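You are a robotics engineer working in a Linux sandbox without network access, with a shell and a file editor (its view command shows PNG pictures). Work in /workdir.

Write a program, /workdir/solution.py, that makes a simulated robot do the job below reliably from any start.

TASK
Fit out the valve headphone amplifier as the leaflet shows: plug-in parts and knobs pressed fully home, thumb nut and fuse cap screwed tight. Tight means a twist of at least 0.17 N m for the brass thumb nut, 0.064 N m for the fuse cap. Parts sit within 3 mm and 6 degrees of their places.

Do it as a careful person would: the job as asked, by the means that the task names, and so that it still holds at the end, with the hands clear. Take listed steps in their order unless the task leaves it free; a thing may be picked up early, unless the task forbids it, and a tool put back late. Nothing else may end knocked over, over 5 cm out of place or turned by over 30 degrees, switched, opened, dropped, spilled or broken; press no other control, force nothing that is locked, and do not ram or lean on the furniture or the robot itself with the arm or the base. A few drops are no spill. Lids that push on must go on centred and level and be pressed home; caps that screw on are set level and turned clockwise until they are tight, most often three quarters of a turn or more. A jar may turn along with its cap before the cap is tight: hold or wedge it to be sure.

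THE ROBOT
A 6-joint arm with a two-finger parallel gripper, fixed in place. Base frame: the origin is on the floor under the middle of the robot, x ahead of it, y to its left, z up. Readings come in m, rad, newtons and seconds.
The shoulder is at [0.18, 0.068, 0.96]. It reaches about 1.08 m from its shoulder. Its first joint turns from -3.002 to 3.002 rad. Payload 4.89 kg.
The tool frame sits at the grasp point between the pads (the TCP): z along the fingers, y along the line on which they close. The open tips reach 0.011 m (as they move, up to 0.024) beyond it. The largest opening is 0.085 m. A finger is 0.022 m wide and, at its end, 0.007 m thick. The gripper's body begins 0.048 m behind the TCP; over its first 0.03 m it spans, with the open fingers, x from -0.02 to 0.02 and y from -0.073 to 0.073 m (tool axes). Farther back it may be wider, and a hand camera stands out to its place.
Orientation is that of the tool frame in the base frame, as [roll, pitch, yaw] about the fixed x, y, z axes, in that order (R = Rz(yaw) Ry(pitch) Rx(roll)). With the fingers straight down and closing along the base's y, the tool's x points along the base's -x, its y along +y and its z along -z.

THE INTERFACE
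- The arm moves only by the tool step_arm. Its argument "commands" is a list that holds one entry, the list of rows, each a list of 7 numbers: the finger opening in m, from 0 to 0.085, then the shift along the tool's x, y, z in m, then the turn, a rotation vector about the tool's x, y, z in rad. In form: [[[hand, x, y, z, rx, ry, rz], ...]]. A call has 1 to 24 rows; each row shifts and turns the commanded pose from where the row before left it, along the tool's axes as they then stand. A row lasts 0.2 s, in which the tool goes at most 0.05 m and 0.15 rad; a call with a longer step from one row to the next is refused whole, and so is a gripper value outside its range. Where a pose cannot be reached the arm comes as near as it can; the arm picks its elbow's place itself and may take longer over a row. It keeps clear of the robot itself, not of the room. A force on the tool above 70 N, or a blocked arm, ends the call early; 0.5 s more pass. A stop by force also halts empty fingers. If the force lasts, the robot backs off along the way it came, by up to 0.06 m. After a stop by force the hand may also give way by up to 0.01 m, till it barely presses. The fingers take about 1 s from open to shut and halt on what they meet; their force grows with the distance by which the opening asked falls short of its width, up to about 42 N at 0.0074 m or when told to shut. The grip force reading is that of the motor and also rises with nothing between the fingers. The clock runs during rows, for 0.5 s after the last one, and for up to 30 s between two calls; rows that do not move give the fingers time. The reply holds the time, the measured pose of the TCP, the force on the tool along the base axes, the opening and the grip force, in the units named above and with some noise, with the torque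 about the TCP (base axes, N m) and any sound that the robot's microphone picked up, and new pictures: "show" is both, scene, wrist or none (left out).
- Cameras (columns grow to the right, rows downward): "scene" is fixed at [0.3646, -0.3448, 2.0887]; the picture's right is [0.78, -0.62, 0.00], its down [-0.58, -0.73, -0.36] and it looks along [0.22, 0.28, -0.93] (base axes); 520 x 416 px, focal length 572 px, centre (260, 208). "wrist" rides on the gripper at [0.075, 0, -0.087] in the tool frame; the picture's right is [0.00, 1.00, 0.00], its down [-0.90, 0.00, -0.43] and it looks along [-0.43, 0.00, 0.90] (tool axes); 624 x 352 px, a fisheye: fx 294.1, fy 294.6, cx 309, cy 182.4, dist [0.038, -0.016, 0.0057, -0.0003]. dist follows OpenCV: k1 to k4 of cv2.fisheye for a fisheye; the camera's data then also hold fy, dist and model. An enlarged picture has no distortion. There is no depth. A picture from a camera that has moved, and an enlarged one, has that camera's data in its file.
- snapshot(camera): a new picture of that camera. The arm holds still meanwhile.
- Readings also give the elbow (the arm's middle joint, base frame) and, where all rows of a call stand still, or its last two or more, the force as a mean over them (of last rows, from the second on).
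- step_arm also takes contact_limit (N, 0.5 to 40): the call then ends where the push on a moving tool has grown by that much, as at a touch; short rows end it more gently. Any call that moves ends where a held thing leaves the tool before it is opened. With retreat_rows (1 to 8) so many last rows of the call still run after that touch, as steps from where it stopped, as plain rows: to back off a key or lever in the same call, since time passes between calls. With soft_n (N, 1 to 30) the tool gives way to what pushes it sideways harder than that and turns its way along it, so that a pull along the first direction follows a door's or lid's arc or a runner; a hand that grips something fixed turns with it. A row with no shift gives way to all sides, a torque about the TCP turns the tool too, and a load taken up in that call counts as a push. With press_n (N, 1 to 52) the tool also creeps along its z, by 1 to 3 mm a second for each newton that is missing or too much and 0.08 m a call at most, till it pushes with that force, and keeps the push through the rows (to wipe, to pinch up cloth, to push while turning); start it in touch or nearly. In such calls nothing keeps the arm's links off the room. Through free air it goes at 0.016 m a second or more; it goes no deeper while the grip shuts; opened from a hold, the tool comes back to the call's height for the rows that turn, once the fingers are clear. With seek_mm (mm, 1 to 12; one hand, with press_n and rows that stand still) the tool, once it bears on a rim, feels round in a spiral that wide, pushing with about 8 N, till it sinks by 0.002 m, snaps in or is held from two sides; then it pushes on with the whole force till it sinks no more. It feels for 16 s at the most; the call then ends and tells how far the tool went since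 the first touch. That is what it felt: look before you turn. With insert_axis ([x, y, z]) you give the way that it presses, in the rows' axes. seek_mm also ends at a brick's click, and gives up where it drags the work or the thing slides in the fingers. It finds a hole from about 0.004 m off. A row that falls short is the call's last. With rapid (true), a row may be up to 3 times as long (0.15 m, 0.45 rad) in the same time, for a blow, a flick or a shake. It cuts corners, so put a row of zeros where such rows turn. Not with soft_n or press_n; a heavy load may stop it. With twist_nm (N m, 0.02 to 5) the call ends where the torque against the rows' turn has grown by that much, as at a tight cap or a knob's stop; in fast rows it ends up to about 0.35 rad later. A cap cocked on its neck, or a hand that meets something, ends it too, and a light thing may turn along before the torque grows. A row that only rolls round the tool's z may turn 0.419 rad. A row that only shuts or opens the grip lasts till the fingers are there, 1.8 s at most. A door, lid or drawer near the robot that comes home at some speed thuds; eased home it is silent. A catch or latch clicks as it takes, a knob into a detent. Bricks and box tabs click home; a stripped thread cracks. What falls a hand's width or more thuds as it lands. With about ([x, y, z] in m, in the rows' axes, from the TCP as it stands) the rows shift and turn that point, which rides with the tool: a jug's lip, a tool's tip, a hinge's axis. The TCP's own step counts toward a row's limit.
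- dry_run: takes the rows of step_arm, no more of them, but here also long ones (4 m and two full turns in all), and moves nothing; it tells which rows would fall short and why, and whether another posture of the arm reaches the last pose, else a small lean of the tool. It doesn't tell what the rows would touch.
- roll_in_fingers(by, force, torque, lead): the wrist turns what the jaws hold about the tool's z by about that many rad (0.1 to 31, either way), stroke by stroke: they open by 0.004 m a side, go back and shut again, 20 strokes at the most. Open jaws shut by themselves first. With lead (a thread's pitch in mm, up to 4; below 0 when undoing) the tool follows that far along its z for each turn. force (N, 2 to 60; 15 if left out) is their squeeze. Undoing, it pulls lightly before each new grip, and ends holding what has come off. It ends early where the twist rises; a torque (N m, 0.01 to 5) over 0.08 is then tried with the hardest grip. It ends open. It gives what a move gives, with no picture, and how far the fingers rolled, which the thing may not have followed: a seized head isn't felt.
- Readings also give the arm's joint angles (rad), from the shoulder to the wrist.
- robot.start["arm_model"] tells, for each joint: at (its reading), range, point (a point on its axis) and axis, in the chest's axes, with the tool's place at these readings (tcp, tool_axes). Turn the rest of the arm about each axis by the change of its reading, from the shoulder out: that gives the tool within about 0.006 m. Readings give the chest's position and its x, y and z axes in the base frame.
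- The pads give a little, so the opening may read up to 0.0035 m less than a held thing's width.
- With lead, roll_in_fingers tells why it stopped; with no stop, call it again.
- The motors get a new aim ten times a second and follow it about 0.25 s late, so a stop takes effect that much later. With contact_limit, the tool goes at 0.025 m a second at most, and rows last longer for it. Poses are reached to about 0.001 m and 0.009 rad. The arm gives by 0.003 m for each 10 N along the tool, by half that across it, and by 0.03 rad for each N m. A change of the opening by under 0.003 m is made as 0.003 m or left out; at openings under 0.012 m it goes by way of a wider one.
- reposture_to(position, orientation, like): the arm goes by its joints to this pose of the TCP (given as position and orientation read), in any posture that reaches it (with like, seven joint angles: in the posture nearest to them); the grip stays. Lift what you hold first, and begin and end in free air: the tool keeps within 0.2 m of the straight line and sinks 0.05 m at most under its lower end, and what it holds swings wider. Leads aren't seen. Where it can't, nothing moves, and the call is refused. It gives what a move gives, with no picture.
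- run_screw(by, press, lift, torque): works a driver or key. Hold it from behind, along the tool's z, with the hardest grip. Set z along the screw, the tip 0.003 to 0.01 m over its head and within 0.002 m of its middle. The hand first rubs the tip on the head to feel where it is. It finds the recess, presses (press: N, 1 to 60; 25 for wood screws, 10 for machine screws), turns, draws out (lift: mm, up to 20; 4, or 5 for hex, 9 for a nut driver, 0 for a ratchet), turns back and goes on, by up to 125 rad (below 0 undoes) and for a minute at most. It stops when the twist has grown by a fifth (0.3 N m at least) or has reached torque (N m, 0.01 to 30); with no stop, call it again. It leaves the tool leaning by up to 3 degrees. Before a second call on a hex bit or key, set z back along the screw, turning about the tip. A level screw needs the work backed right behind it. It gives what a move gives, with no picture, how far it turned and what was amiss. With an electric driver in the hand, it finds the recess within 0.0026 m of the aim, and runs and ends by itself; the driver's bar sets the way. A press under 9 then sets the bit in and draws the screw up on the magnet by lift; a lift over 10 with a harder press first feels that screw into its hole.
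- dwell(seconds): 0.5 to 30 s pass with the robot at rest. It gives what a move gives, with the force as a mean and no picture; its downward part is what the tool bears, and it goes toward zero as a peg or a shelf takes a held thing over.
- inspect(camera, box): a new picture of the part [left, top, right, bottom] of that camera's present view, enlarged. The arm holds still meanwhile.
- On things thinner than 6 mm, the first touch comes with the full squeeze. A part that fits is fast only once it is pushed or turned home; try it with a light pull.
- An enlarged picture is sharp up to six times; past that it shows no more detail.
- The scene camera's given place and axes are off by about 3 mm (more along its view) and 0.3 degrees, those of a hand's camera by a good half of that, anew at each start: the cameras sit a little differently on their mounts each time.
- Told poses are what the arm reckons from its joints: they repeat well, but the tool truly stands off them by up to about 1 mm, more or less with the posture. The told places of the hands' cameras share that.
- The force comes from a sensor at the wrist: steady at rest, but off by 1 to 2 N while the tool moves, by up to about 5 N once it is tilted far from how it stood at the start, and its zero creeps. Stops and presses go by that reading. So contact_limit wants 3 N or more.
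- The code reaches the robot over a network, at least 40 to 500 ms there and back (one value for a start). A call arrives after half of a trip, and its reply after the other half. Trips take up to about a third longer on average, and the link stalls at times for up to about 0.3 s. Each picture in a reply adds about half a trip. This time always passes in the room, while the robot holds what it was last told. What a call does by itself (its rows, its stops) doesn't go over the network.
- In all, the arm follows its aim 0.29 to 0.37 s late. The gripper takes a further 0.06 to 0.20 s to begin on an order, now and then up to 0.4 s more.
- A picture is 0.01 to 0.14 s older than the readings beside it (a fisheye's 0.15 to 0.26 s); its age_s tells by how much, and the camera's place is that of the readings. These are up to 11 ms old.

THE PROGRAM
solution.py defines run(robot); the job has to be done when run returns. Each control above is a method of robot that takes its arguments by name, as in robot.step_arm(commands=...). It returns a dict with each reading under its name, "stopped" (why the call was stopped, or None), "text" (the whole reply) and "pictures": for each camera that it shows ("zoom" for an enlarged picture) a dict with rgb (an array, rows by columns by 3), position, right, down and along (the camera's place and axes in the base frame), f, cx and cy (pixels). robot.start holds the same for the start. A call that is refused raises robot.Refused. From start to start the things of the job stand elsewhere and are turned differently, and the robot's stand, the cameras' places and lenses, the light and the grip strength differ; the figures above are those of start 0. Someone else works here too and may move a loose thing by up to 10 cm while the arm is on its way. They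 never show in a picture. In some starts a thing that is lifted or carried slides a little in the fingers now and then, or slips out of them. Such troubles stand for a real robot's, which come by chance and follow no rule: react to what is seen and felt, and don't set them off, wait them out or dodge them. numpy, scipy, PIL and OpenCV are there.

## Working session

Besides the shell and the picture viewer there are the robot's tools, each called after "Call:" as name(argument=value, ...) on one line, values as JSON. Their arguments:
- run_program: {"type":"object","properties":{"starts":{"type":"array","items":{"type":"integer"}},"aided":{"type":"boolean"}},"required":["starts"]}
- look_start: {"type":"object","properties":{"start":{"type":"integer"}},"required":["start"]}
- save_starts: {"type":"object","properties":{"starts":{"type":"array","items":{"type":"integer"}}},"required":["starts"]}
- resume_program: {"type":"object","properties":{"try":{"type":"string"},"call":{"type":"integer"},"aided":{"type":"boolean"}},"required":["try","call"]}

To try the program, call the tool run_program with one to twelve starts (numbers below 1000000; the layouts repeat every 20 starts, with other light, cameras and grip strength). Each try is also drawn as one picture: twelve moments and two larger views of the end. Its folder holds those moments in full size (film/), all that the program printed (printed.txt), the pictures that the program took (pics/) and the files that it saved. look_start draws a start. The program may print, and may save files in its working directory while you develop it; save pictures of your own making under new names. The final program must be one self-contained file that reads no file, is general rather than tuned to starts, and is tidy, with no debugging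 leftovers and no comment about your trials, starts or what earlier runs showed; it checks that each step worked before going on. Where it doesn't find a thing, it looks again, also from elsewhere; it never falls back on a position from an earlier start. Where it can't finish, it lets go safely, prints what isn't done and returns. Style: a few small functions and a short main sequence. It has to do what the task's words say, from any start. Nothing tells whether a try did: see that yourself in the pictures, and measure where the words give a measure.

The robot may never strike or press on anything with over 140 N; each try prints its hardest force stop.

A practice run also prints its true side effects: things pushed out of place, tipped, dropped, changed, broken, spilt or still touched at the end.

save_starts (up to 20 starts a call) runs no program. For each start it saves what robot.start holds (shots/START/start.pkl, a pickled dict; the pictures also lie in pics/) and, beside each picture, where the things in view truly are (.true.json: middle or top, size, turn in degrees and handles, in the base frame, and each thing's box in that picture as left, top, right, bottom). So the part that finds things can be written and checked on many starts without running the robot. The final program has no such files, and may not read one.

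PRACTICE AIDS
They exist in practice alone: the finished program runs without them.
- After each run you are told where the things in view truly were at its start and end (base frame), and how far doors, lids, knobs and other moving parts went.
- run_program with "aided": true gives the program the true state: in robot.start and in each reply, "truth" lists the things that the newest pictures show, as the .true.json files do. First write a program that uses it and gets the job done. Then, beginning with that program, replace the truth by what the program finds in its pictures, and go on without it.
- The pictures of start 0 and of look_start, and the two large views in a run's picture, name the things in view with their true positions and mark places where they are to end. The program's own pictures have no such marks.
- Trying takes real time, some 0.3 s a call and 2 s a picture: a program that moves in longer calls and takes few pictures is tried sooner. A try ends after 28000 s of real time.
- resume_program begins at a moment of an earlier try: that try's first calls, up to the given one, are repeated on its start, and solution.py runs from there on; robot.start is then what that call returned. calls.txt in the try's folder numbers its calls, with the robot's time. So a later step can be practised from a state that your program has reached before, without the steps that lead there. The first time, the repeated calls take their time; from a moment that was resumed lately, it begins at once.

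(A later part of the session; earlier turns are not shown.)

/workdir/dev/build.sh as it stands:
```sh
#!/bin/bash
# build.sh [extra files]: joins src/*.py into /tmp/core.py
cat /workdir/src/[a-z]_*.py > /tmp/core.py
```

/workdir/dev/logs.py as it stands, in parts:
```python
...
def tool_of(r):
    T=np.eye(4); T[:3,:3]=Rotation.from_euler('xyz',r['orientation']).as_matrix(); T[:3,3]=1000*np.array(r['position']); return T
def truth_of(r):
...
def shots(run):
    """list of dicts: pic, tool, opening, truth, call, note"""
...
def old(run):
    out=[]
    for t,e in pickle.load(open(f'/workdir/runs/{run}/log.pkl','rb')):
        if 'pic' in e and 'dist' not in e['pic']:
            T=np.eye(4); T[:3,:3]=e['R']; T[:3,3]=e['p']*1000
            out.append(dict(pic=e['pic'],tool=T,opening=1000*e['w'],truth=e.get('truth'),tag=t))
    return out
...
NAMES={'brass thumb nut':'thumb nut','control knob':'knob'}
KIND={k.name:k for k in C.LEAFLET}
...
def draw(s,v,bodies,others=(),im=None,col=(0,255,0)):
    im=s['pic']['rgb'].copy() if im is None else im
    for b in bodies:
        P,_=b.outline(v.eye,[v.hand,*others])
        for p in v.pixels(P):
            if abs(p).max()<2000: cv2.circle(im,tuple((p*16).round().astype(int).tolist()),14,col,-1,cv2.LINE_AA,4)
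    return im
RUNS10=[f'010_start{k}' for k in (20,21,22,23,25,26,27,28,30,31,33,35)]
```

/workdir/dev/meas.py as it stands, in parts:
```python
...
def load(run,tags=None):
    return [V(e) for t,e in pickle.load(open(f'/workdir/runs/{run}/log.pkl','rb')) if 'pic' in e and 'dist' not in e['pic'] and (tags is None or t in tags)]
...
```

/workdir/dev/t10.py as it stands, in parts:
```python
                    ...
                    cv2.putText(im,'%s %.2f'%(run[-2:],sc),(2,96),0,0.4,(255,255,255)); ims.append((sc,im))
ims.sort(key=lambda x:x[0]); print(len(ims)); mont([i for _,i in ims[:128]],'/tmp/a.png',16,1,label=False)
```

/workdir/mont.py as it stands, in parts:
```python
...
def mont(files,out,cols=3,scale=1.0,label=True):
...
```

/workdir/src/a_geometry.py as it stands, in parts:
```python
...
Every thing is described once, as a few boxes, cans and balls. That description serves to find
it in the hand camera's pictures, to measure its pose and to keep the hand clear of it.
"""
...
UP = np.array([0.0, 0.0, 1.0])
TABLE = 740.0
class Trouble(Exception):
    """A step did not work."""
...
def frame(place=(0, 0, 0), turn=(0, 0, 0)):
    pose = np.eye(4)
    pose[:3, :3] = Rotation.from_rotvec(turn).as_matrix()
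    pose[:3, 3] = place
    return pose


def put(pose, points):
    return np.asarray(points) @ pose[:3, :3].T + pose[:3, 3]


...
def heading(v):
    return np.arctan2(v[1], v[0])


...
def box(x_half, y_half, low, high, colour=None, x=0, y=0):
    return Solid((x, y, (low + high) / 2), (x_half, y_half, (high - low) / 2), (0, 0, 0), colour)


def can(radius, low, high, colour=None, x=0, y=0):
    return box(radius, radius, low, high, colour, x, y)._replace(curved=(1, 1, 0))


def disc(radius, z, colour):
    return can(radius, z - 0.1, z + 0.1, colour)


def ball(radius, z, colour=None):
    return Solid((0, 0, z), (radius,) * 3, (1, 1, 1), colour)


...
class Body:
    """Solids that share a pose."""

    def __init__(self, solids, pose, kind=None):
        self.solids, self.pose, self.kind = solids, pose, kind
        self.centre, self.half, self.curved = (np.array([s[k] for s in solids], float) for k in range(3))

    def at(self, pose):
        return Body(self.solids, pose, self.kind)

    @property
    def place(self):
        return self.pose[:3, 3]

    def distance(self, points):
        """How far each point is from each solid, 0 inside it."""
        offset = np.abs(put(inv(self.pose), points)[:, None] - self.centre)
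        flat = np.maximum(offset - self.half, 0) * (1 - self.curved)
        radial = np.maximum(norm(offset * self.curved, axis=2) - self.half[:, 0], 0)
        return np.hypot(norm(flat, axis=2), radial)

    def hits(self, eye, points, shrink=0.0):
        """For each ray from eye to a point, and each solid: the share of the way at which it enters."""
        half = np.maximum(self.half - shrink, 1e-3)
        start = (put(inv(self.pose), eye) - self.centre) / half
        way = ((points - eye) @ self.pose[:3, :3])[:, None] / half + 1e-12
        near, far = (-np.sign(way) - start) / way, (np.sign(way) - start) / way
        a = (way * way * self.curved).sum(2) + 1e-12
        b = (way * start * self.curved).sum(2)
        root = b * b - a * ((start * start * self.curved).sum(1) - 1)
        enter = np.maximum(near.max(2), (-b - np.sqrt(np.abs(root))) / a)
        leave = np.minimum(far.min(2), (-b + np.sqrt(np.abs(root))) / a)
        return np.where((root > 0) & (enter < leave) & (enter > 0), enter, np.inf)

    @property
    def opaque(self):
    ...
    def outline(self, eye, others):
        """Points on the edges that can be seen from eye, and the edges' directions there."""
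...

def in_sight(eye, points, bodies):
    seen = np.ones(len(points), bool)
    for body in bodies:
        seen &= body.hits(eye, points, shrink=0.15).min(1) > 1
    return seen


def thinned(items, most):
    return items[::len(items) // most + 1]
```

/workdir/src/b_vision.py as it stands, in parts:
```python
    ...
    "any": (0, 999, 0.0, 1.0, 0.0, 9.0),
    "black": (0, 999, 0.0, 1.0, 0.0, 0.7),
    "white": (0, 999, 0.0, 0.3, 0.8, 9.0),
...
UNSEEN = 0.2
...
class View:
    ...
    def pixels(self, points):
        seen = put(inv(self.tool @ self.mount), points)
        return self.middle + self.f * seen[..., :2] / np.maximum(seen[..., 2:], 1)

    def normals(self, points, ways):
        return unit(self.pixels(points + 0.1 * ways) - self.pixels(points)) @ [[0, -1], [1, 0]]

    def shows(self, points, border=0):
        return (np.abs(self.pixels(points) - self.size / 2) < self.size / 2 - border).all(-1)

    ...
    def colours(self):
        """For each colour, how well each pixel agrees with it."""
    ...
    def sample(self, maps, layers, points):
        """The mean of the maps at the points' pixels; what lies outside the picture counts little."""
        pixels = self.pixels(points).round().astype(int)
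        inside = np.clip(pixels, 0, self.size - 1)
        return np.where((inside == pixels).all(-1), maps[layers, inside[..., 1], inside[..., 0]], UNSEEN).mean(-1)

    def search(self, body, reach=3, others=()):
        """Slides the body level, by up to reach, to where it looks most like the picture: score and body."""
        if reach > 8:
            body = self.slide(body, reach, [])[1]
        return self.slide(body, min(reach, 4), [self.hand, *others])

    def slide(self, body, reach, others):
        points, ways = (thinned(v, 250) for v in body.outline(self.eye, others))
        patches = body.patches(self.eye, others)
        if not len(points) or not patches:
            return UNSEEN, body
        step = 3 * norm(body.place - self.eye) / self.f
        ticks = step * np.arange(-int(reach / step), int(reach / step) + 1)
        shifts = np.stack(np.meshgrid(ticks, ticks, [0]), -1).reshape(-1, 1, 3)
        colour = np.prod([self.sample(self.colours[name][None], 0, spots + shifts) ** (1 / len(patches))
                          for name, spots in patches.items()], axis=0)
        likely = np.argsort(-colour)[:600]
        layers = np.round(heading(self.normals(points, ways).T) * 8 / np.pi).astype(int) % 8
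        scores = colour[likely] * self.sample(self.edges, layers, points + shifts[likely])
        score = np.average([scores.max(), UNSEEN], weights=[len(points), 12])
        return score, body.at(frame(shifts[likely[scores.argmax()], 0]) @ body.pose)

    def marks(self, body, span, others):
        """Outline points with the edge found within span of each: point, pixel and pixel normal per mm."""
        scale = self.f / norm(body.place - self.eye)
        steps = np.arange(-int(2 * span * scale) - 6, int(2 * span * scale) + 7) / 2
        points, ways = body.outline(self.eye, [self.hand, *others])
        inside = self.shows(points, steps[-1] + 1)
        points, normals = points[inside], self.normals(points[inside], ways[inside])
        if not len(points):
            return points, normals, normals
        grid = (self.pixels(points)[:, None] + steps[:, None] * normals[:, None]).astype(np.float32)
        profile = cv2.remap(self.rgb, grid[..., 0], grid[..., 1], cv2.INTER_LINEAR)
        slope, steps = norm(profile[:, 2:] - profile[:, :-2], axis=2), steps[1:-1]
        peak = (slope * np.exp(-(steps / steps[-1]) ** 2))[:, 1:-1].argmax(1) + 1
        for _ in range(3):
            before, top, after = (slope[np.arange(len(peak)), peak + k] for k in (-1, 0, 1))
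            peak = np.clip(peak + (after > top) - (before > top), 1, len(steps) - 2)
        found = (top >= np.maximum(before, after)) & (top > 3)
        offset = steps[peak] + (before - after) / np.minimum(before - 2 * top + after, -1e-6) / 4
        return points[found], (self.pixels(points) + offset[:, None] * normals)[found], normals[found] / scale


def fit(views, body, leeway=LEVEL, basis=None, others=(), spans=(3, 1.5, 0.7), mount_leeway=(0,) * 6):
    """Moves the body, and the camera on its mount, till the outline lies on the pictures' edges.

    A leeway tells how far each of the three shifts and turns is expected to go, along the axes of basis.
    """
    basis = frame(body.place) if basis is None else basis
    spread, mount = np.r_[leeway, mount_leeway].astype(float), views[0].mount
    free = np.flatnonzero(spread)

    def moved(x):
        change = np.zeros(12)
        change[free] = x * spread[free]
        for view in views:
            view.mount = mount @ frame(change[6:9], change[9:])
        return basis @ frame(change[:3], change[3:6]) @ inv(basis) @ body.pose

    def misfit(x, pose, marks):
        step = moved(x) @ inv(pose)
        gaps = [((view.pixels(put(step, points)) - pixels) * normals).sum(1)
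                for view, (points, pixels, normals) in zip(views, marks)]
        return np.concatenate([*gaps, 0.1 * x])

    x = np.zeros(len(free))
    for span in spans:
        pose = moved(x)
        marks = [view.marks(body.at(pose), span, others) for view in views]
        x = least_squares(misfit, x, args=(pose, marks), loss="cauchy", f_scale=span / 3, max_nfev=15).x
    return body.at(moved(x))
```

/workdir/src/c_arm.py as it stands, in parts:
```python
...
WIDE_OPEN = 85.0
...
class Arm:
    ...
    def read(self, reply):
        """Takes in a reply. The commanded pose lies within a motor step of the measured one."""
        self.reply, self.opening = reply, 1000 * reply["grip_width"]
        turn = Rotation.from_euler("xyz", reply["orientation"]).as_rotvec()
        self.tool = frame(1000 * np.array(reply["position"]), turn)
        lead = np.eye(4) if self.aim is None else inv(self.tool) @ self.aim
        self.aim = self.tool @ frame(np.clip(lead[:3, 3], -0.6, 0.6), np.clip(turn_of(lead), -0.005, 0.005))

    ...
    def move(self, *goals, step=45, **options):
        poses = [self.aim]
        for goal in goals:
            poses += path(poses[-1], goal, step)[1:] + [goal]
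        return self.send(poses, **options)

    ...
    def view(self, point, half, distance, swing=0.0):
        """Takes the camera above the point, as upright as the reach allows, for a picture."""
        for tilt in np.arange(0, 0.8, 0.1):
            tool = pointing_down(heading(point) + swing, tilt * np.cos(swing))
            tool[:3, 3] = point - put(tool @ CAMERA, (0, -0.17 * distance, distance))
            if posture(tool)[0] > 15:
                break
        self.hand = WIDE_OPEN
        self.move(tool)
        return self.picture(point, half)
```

```bash
cd /workdir; python3 - <<'E'
s=open('src/b_vision.py').read()
a=s.index('    def search('); b=s.index('    def marks(')
s=s[:a]+'''    def search(self, body, reach=3, others=()):
        """Slides the body level, by up to reach, to where it looks most like the picture: score and body."""
        if reach > 4:
            body = self.slide(body, reach, [], near(others, body.place, reach + 30))[1]
        return self.slide(body, min(reach, 4), [self.hand, *others], [])

    def slide(self, body, reach, hiding, blocking):
        points, ways = (thinned(v, 250) for v in body.outline(self.eye, hiding))
        patches = body.patches(self.eye, hiding)
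        step = 3 * norm(body.place - self.eye) / self.f
        ticks = step * np.arange(-int(reach / step), int(reach / step) + 1)
        shifts = np.stack(np.meshgrid(ticks, ticks, [0]), -1).reshape(-1, 3)
        shifts = shifts[norm(shifts, axis=1) <= reach]
        for other in blocking:
            shifts = shifts[other.distance(body.middle + shifts).min(1) > 0.7 * body.half[0].min()]
        if not (len(points) and len(shifts) and patches):
            return UNSEEN, body
        colour = np.prod([self.sample(self.colours[name][None], 0, spots + shifts[:, None]) ** (1 / len(patches))
                          for name, spots in patches.items()], axis=0)
        likely = np.argsort(-colour)[:600]
        layers = np.round(heading(self.normals(points, ways).T) * 8 / np.pi).astype(int) % 8
        scores = colour[likely] * self.sample(self.edges, layers, points + shifts[likely, None])
        score = np.average([scores.max(), UNSEEN], weights=[len(points), 12])
        return score, body.at(frame(shifts[likely[scores.argmax()]]) @ body.pose)

'''+s[b:]
s=s.replace('''def fit(views''','''def best_match(views, guesses, reach, others=()):
    """The score and the body that the pictures bear out best, within reach of one of the guesses."""
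    matches = [view.search(guess, reach, others) for view, guess in product(views, guesses)
               if view.shows(guess.middle, -reach * view.f / norm(guess.place - view.eye))]
    return max(matches, key=lambda match: match[0], default=(0.0, None))


def fit(views''')
open('src/b_vision.py','w').write(s)
s=open('src/a_geometry.py').read()
s=s.replace('''    def distance(self''','''    @property
    def middle(self):
        return put(self.pose, self.centre[0])

    @property
    def top(self):
        """The height of the body over its own origin."""
        return (self.centre + self.half)[:, 2].max()

    @property
    def upright(self):
        return self.pose[2, 2] > 0.9

    def turned(self, angles):
        """Copies turned about the vertical through the middle."""
        return [self.at(frame(self.middle, angle * UP) @ frame(-self.middle) @ self.pose) for angle in angles]

    def distance(self''')
s=s.replace('''def in_sight(''','''def near(bodies, point, radius):
    return [body for body in bodies if body.distance(point[None]).min() < radius]


def in_sight(''')
open('src/a_geometry.py','w').write(s)
s=open('src/c_arm.py').read()
s=s.replace('''        self.hand = WIDE_OPEN
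        self.move(tool)
        return''','''        self.move(tool)
        return''')
open('src/c_arm.py','w').write(s)
E
cat > src/d_things.py <<'E'


# ---------------------------------------------------------------- the things

DECK, RACK_TOP = 50.0, 34.0


def both(solid):
    """A solid and its mirror image across the middle of the chassis."""
    return [solid, solid._replace(centre=np.multiply(solid.centre, (-1, 1, 1)))]


def pins(radius, length, spots):
    return [can(radius, -length, 0, "any", x, y) for x, y in spots]


def square(half):
    return list(product((-half, half), repeat=2))


CHASSIS = [box(128, 90, 0, DECK, "cream"), *both(box(5.7, 89.5, 0, DECK, "brown", 133.7)),
           *both(can(17.9, DECK, 64.6, "cream", 100, 55)), *both(can(13.4, DECK, 64.6, "cream", 108, -8)),
           *both(can(13.4, DECK, 64.6, "black", 52, -2)), *both(can(2.9, 53, 66.3, "steel", 62, -62)),
           can(6.8, DECK, 71.8, "black", 0, -14), can(8.6, DECK, 83, "steel", 0, -64),
           box(24.6, 24.6, DECK, 80, "black", 0, 50), box(15.8, 20.5, 80, 93, "brass", 0, 50),
           can(2.8, 93, 113.2, "steel", 0, 50)]
RACK = [box(113, 22, 0, RACK_TOP, "wood")]
SHEET = [box(160, 205, -0.1, 0.1, "white", 160)]
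STAND = [box(170, 220, -300, 10, None, 160)]
# the table, and the neighbours' places on either side
SURROUNDINGS = [box(600, 900, -50, 0), box(500, 200, 0, 190, y=-580), box(500, 200, 0, 190, y=595)]

# grip: width between the fingers; depth: how far the finger tips go below the top;
# slot: where it stands in a rack, if it comes in one; places: where it belongs on the chassis;
# entry: how far above its place it first meets the chassis; turns: how many ways round it fits;
# push: the force that takes it home; thread: pitch and the torque to tighten it with
Kind = namedtuple("Kind", "name solids grip depth slot places entry turns push thread", defaults=[None])
ANY_WAY = 24
LEAFLET = [
    Kind("transformer cover", [box(28, 28, 0, 52.5, "green"), disc(3.5, 52.5, "black")],
         56, 25, None, [(0, 50, DECK)], 45, 4, 10),
    Kind("thumb nut", [can(12.2, 5, 14, "brass"), can(7, 0, 5), disc(3.5, 14, "brass")],
         25, 11, None, [(0, 50, 103)], 11, ANY_WAY, 8, (1.0, 0.22)),
    Kind("fuse", [can(2.9, 0, 32, "steel")],
         6.3, 8, (-92, 0, 22), [(0, -14, 51)], 21, ANY_WAY, 8),
    Kind("fuse cap", [can(11, 0, 23.7, "red")],
         22, 14, None, [(0, -14, 64)], 19, ANY_WAY, 8, (2.0, 0.1)),
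    Kind("capacitor", [can(12.4, 0, 45.4, "blue"), disc(9.5, 46.5, "white"), *pins(1.2, 12, [(-6, 0), (6, 0)])],
         25, 22, (-35, 0, RACK_TOP), [(-52, -2, 65), (52, -2, 65)], 12, 2, 30),
    Kind("small valve", [can(11.4, 0, 14.5, "black"), can(10.4, 14.5, 46), ball(10.4, 46.3, "steel"),
                         *pins(1, 11, square(4.2))],
         21, 26, (23, 0, RACK_TOP), [(-108, -8, 65), (108, -8, 65)], 11, 4, 30),
    Kind("valve screen", [can(15.4, 0, 75.8, "copper"), disc(7, 75.8, "black")],
         31.4, 22, None, [(-108, -8, DECK), (108, -8, DECK)], 72, ANY_WAY, 10),
    Kind("large valve", [can(16.3, 0, 25, "brown"), can(15.5, 25, 80), ball(15.5, 80, "steel"),
                         *pins(1.4, 13, square(5.8))],
         31, 34, (83, 0, RACK_TOP), [(-100, 55, 65), (100, 55, 65)], 13, 4, 30),
    Kind("knob", [can(12.8, 0, 18.2, "black"), disc(9, 18.2, "white")],
         26, 14, None, [(-62, -62, 54), (62, -62, 54)], 13, ANY_WAY, 30),
    Kind("jack adapter", [can(5.9, 0, 22.3, "brass"), disc(5.9, 22.3, "any"), disc(1.7, 22.4, "any"),
                          can(3.2, -30, 0, "brass")],
         12, 16, (-92, 0, RACK_TOP), [(0, -64, 82)], 31, ANY_WAY, 38),
]
E
cat > src/e_bench.py <<'E'


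# ---------------------------------------------------------------- the bench

LIKELY, SURE = 0.42, 0.62
SURVEY = [(-110, 240), (120, 240), (120, 0), (120, -240), (-110, -240), (-110, 0)]
TILES = list(product(range(-250, 251, 100), range(-350, 351, 100), [0]))


def find_furniture(arm):
    """The chassis and the racks to its left and right, looked for where the scene camera points."""
    scene = arm.robot.start["pictures"]["scene"]
    eye, ray = 1000 * np.array(scene["position"]), np.array(scene["along"])
    middle = eye + ray * (TABLE - eye[2]) / ray[2]
    for ahead, swing in ((40, 0), (-60, 0.6), (120, -0.6)):
        spot = frame(middle, heading(middle) * UP) @ frame((ahead, 0, 0))
        view = arm.view(spot[:3, 3], 480, 600, swing)
        score, chassis = best_match([view], Body(CHASSIS, spot).turned(np.radians(range(0, 360, 5))), 260)
        beside = [Body(RACK, frame(chassis.place, heading(chassis.place) * UP) @ frame((0, y, 0))) for y in (215, -215)]
        racks = [best_match([view], rack.turned(np.radians(range(-40, 41, 4))), 130, [chassis]) for rack in beside]
        if min(score, racks[0][0], racks[1][0]) > LIKELY:
            return view, *(fit([view], body, spans=(10, 5, 3)) for body in (chassis, racks[0][1], racks[1][1]))
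    raise Trouble("the chassis and its racks are not to be seen")


def clutter(view, known):
    """Posts that stand for the strongly coloured things which the known bodies do not account for."""
    spots = np.stack(np.meshgrid(*[np.arange(-200, 200, 8)] * 2, [TABLE + 30]), -1).reshape(-1, 3) + view.eye * (1, 1, 0)
    spots = spots[view.shows(spots, 3)]
    spots = spots[view.sample(view.colours["vivid"][None], 0, spots[:, None]) > 0.9]
    ground = view.eye + (spots - view.eye) * (view.eye[2] - TABLE) / (view.eye[2] - TABLE - 30)
    spots = spots[in_sight(view.eye, ground, [view.hand, *known], shrink=-8)]
    return [Body([can(6, -30, 30)], frame(spot)) for spot in spots]


class Bench:
    """What stands where. The bench's frame lies between the racks, with x away from the robot."""

    def __init__(self, arm):
        self.arm, self.fitted = arm, []
        overview, self.chassis, *self.racks = find_furniture(arm)
        left, right = (rack.place for rack in self.racks)
        self.pose = frame((left + right) / 2, (heading(left - right) - np.pi / 2) * UP)
        sheet = overview.search(Body(SHEET, self.pose @ frame((150, 0, 5), (0, -np.pi / 3, 0))), 110)[1]
        self.surroundings = [Body(STAND, sheet.pose), Body(SURROUNDINGS, self.pose)]
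        views = self.look_round()
        close = [arm.view(self.chassis.place + 55 * UP, 165, 220, swing) for swing in (-1.5, 1.5)]
        self.chassis = fit(views + close, self.chassis, spans=(6, 3, 1.5, 1, 0.7),
                           mount_leeway=(2, 2, 3, 0.004, 0.004, 0.004))
        arm.mount = views[0].mount
        self.take_stock(views)

    @property
    def furniture(self):
        return [self.chassis, *self.racks, *self.fitted]

    def things(self, but=None):
        return [body for body in self.furniture + self.loose if body is not but]

    def obstacles(self, but=None):
        return self.things(but) + self.surroundings + self.clutter

    def look_round(self, swing=0.0):
        return [self.arm.view(put(self.pose, (x, y, 0)), 170, 380, swing) for x, y in SURVEY]

    def take_stock(self, views):
        """Finds the parts that are not fitted yet, the big ones first."""
        self.racks = [fit(views, rack, others=[self.chassis]) for rack in self.racks]
        self.loose = []
        for kind in sorted(LEAFLET, key=lambda kind: -kind.grip):
            for _ in range(len(kind.places) - sum(part.kind is kind for part in self.fitted)):
                score, part = self.find(kind, views)
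                LOG.note("found", name=kind.name, score=score, pose=part and part.pose)  # DEV
                if score > LIKELY:
                    self.loose.append(part)
        posts = [post for view in views for post in clutter(view, self.things() + self.surroundings)]
        self.clutter = [Body([can(6, -30, 30, None, *post.place[:2]) for post in posts], frame((TABLE + 30) * UP))] if posts else []

    def find(self, kind, views):
        """The best match for a part that stands as supplied, or else lies on its side."""
        part, others = Body(kind.solids, np.eye(4), kind), self.things()
        if kind.slot:
            guesses = [part.at(rack.pose @ frame(kind.slot, np.pi / 2 * UP)) for rack in self.racks]
            standing = best_match(views, guesses, 5, others)
        else:
            turns = [0] if kind.turns == ANY_WAY else np.radians(range(0, 90, 10))
            guesses = [guess for tile in TILES for guess in part.at(self.pose @ frame(tile)).turned(turns)]
            standing = best_match(views, guesses, 72, others)
        if standing[0] > SURE:
            return standing
        return max(standing, self.find_lying(part, views), key=lambda match: match[0])

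    def find_lying(self, part, views):
        lying = frame(part.half[0, 0] * UP, (0, np.pi / 2, 0)) @ frame(-part.centre[0])
        spots = [self.pose @ frame(tile) for tile in TILES]
        spots += [rack.pose @ frame((x, 0, RACK_TOP)) for rack in self.racks for x in (-80, 0, 80)]
        spots += [self.chassis.pose @ frame((x, y, DECK)) for x in (-90, 0, 90) for y in (-45, 45)]
        others = self.things()
        rough = [best_match(views, part.at(spot @ lying).turned(np.radians(range(0, 180, 45))), 72, others) for spot in spots]
        rough = [guess for _, guess in sorted(rough, key=lambda match: -match[0])[:3]]
        return best_match(views, [guess for body in rough for guess in body.turned(np.radians(range(0, 360, 10)))], 15, others)
E
python3 - <<'E'
s=open('/workdir/src/a_geometry.py').read()
s=s.replace("def in_sight(eye, points, bodies):","def in_sight(eye, points, bodies, shrink=0.15):").replace("body.hits(eye, points, shrink=0.15)","body.hits(eye, points, shrink)")
open('/workdir/src/a_geometry.py','w').write(s)
s=open('/workdir/src/b_vision.py').read()
s=s.replace('''    "black": (0''','''    "vivid": (0, 999, 0.55, 1.0, 0.25, 9.0),\n    "black": (0''')
open('/workdir/src/b_vision.py','w').write(s)
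E
cat > dev/t12.py <<'E'
from logs import *
import time
from multiprocessing import Pool
class L:
    def note(s,tag,**kw): s.n.append((tag,kw))
class FakeArm:
    def __init__(s,run):
        S=shots(run); s.S=S; s.q=[S[k] for k in (0,5,6,7,8,9,10,3,4)]; s.mount=C.CAMERA
        s.robot=type('r',(),{'start':pickle.load(open(f'/workdir/runs/{run}/log.pkl','rb'))[0][2]})
    def view(s,*a): return view(s.q.pop(0),s.mount)
def one(run):
    cv2.setNumThreads(1); C.LOG=L(); C.LOG.n=[]; t0=time.time()
    a=FakeArm(run); b=C.Bench(a); S=a.S
    T={(t['name'],tuple(t['centre'])):t for s in S for t in s['truth']}; out=[]
    for tag,kw in C.LOG.n:
        p=C.Body(KIND[kw['name']].solids,kw['pose']); mid=C.put(p.pose,[0,0,(p.top+(p.centre-p.half)[:,2].min())/2])
        d=min(np.linalg.norm(1000*np.array(t['centre'])-mid) for t in T.values() if NAMES.get(t['name'],t['name'])==kw['name'])
        out.append('%s %.2f%s%s'%(kw['name'][:3]+kw['name'][-1],kw['score'],'' if d<4 else ' ERR%.0f'%d,'' if p.upright else ' LYING'))
    v=view(S[0],a.mount); im=draw(S[0],v,b.loose)
    for c in b.clutter:
        for p in v.pixels(C.put(c.pose,c.centre)): cv2.circle(im,tuple(p.round().astype(int).tolist()),1,(255,0,255),-1)
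    pickle.dump(dict(pose=b.pose,chassis=b.chassis.pose,racks=[r.pose for r in b.racks],stand=b.surroundings[0].pose,loose=[(p.kind.name,p.pose) for p in b.loose],clutter=[(c.solids,c.pose) for c in b.clutter]),open(f'/tmp/bench_{run}.pkl','wb'))
    return run+' %.0fs '%(time.time()-t0)+'|'.join(out)+' clutter %d'%sum(len(c.solids) for c in b.clutter),im[60:400]
with Pool(2) as p:
    ims=[]
    for r,im in p.imap(one,RUNS10): print(r); ims.append(im)
mont(ims,'/tmp/a.png',3,0.9)
E
dev/build.sh; cd dev; OMP_NUM_THREADS=1 python3 t12.py
```

```text
010_start20 67s trar 0.78|valn 0.87|valn 0.83|lare 0.77|lare 0.78|knob 0.87|knob 0.78|thut 0.72|capr 0.67|capr 0.67|fusp 0.84|smae 0.81|smae 0.84|jacr 0.71 ERR345 LYING|fuse 0.68 ERR480 LYING clutter 0
010_start21 39s trar 0.78|valn 0.78|valn 0.66|lare 0.82|lare 0.82|knob 0.89|knob 0.85|thut 0.78|capr 0.68|capr 0.68|fusp 0.83|smae 0.87|smae 0.87|jacr 0.70|fuse 0.66 clutter 0
010_start22 70s trar 0.63|valn 0.62|valn 0.59 ERR429 LYING|lare 0.69|lare 0.71|knob 0.83|knob 0.80|thut 0.85|capr 0.81|capr 0.81|fusp 0.83|smae 0.82|smae 0.83|jacr 0.73|fuse 0.69 ERR129 LYING clutter 0
010_start23 38s trar 0.68|valn 0.78|valn 0.77|lare 0.72|lare 0.76|knob 0.87|knob 0.84|thut 0.82|capr 0.72|capr 0.72|fusp 0.85|smae 0.80|smae 0.78|jacr 0.72|fuse 0.71 clutter 0
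010_start25 63s trar 0.68|valn 0.80|valn 0.61|lare 0.72|lare 0.74|knob 0.85|knob 0.84|thut 0.87|capr 0.75|capr 0.71|fusp 0.85|smae 0.79|smae 0.83|jacr 0.72|fuse 0.71 ERR308 LYING clutter 0
010_start26 55s trar 0.84|valn 0.80|valn 0.73|lare 0.73|lare 0.75|knob 0.89|knob 0.83|thut 0.83|capr 0.76|capr 0.76|fusp 0.86|smae 0.85|smae 0.86|jacr 0.61|fuse 0.72 clutter 0
010_start27 56s trar 0.71|valn 0.81|valn 0.72|lare 0.76|lare 0.72|knob 0.84|knob 0.78|thut 0.84|capr 0.69|capr 0.66|fusp 0.85|smae 0.84|smae 0.78|jacr 0.59 ERR379 LYING|fuse 0.70 clutter 0
010_start28 55s trar 0.74|valn 0.84|valn 0.72|lare 0.76|lare 0.79|knob 0.88|knob 0.82|thut 0.80|capr 0.82|capr 0.82|fusp 0.84|smae 0.80|smae 0.83|jacr 0.58|fuse 0.70 clutter 0
010_start30 64s trar 0.79|valn 0.85|valn 0.62|lare 0.79|lare 0.81|knob 0.87|knob 0.82|thut 0.78|capr 0.86|capr 0.86|fusp 0.86|smae 0.84|smae 0.85|jacr 0.60|fuse 0.71 clutter 0
010_start31 88s trar 0.87|valn 0.82|valn 0.77|lare 0.78|lare 0.82|knob 0.86|knob 0.85|thut 0.84|capr 0.61|capr 0.60|fusp 0.82|smae 0.82|smae 0.86|jacr 0.69|fuse 0.71 ERR347 LYING clutter 0
010_start33 41s trar 0.69|valn 0.87|valn 0.65|lare 0.75|lare 0.80|knob 0.86|knob 0.82|thut 0.85|capr 0.81|capr 0.80|fusp 0.83|smae 0.82|smae 0.86|jacr 0.77|fuse 0.68 clutter 0
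010_start35 56s trar 0.78|valn 0.77|valn 0.57|lare 0.75|lare 0.77|knob 0.89|knob 0.87|thut 0.86|capr 0.85|capr 0.85|fusp 0.84|smae 0.86|smae 0.86|jacr 0.76|fuse 0.69 clutter 0
```

View /tmp/a.png

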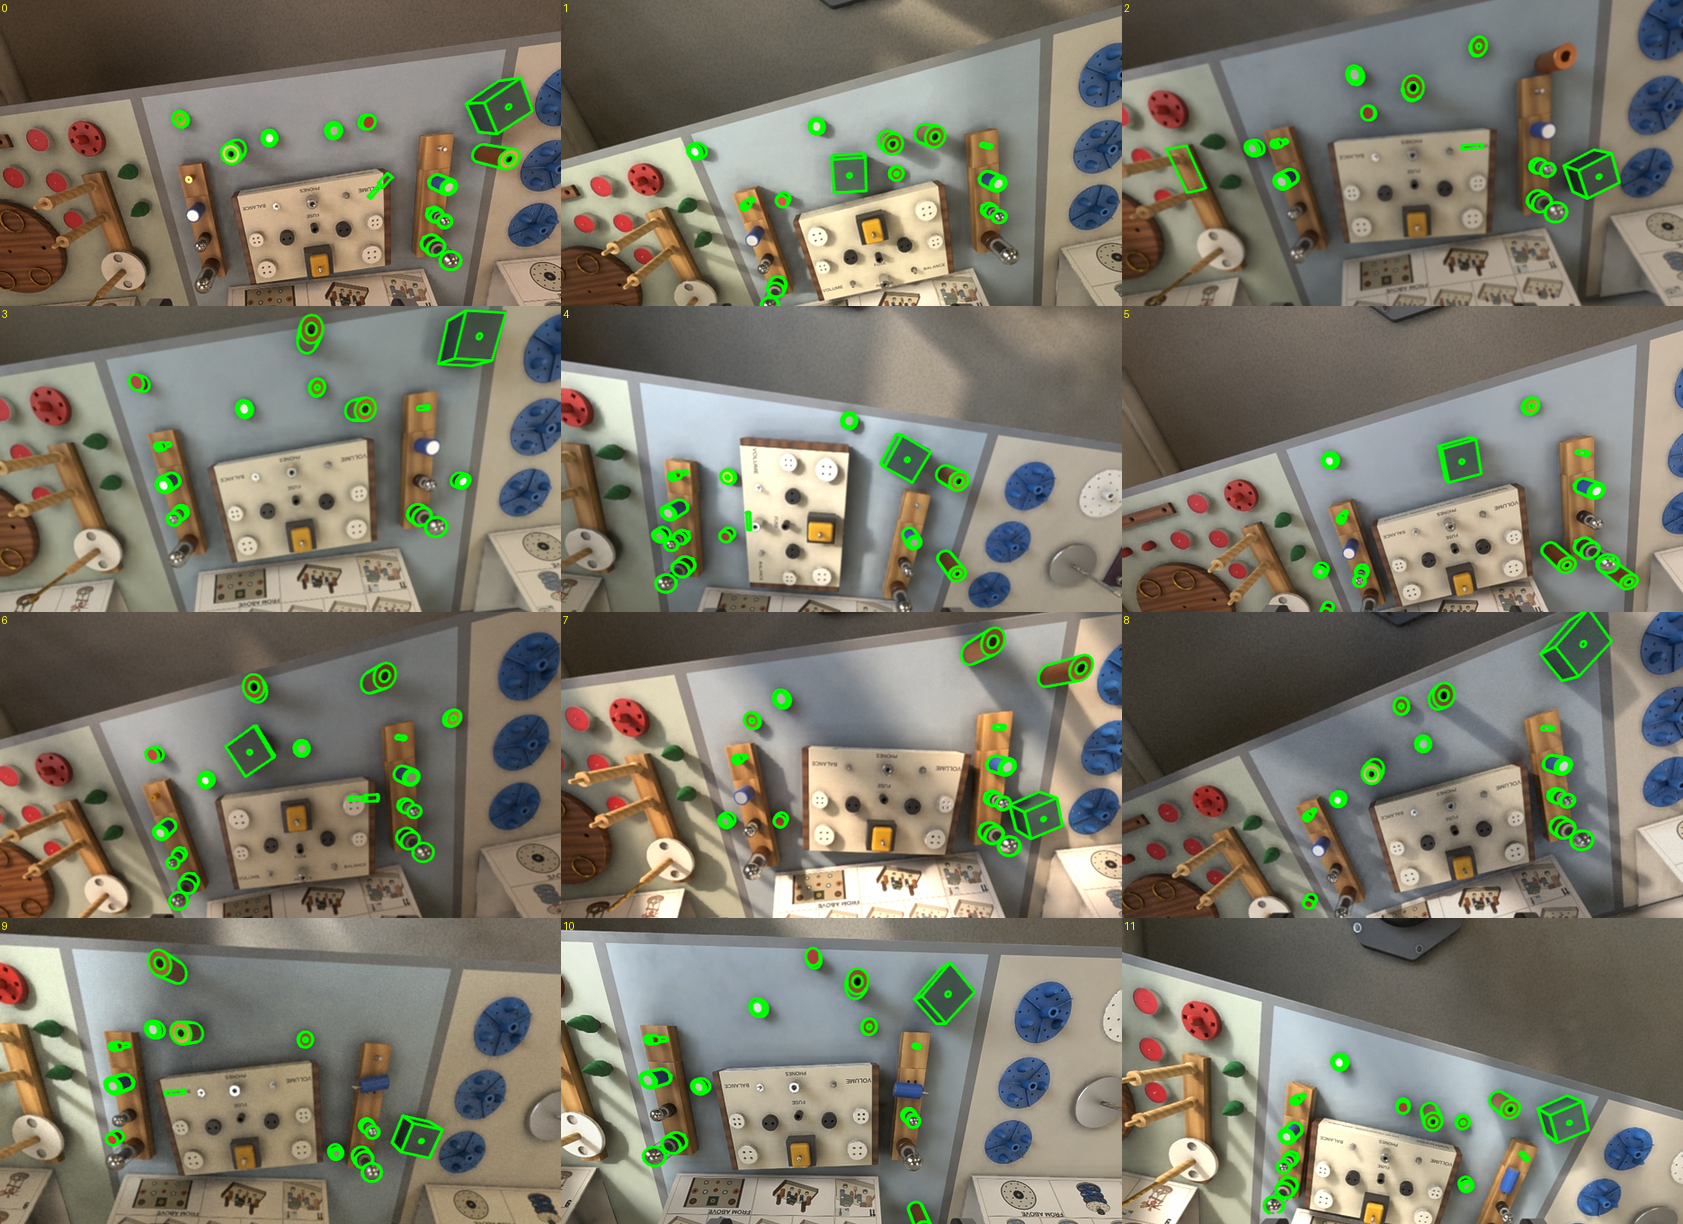

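```bash
cd /workdir; python3 - <<'E'
s=open('src/b_vision.py').read()
s=s.replace('''            body = self.slide(body, reach, [], near(others, body.place, reach + 30))[1]
''','''            score, body = self.slide(body, reach, [], near(others, body.place, reach + 30))
            if not score:
                return score, body
''').replace("            return UNSEEN, body\n","            return 0.0, body\n")
open('src/b_vision.py','w').write(s)
s=open('src/e_bench.py').read()
s=s.replace("LIKELY, SURE = 0.42, 0.62","LIKELY = 0.45").replace("range(-250, 251, 100), range(-350, 351, 100)","range(-200, 201, 100), range(-300, 301, 100)")
s=s.replace("standing[0] > SURE","standing[0] > LIKELY").replace("self.things() + self.surroundings)]","self.things() + self.surroundings[:1])]")
open('src/e_bench.py','w').write(s)
E
dev/build.sh; cd dev; OMP_NUM_THREADS=1 python3 t12.py
```

```text
010_start20 39s trar 0.77|valn 0.86|valn 0.84|lare 0.77|lare 0.76|knob 0.88|knob 0.81|thut 0.76|capr 0.67|capr 0.50|fusp 0.85|smae 0.81|smae 0.81|jacr 0.49|fuse 0.62 clutter 93
010_start21 38s trar 0.81|valn 0.81|valn 0.65|lare 0.82|lare 0.76|knob 0.87|knob 0.85|thut 0.77|capr 0.68|capr 0.65|fusp 0.85|smae 0.87|smae 0.85|jacr 0.70|fuse 0.66 clutter 97
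010_start22 37s trar 0.61|valn 0.62|valn 0.58|lare 0.69|lare 0.62|knob 0.83|knob 0.77|thut 0.85|capr 0.81|capr 0.78|fusp 0.83|smae 0.82|smae 0.80|jacr 0.73|fuse 0.60 clutter 90
010_start23 37s trar 0.69|valn 0.79|valn 0.78|lare 0.72|lare 0.57|knob 0.87|knob 0.87|thut 0.81|capr 0.72|capr 0.70|fusp 0.86|smae 0.80|smae 0.78|jacr 0.72|fuse 0.71 clutter 57
010_start25 34s trar 0.71|valn 0.81|valn 0.61|lare 0.72|lare 0.53|knob 0.88|knob 0.83|thut 0.88|capr 0.75|capr 0.71|fusp 0.85|smae 0.79|smae 0.79|jacr 0.72|fuse 0.49 clutter 90
010_start26 35s trar 0.83|valn 0.77|valn 0.71|lare 0.73|lare 0.72|knob 0.89|knob 0.83|thut 0.86|capr 0.76|capr 0.73|fusp 0.86|smae 0.85|smae 0.84|jacr 0.61|fuse 0.72 clutter 93
010_start27 35s trar 0.73|valn 0.82|valn 0.70|lare 0.76|lare 0.72|knob 0.86|knob 0.78|thut 0.83|capr 0.69|capr 0.66|fusp 0.85|smae 0.84|smae 0.78|jacr 0.46|fuse 0.70 clutter 94
010_start28 35s trar 0.73|valn 0.83|valn 0.73|lare 0.76|lare 0.76|knob 0.85|knob 0.82|thut 0.79|capr 0.82|capr 0.75|fusp 0.83|smae 0.80|smae 0.79|jacr 0.58|fuse 0.70 clutter 106
010_start30 38s trar 0.79|valn 0.84|valn 0.63|lare 0.79|lare 0.66|knob 0.89|knob 0.82|thut 0.74|capr 0.86|capr 0.82|fusp 0.85|smae 0.84|smae 0.80|jacr 0.60|fuse 0.71 clutter 75
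010_start31 55s trar 0.88|valn 0.80|valn 0.76|lare 0.78|lare 0.76|knob 0.87|knob 0.84|thut 0.83|capr 0.61|capr 0.65 LYING|fusp 0.84|smae 0.82|smae 0.80|jacr 0.69|fuse 0.60 clutter 64
010_start33 51s trar 0.68|valn 0.86|valn 0.64|lare 0.75|lare 0.75|knob 0.86|knob 0.81|thut 0.85|capr 0.81|capr 0.55 LYING|fusp 0.85|smae 0.82|smae 0.82|jacr 0.77|fuse 0.68 clutter 67
010_start35 50s trar 0.80|valn 0.73|valn 0.63|lare 0.75|lare 0.74|knob 0.88|knob 0.87|thut 0.84|capr 0.85|capr 0.60 ERR12 LYING|fusp 0.84|smae 0.86|smae 0.85|jacr 0.76|fuse 0.69 clutter 114
```

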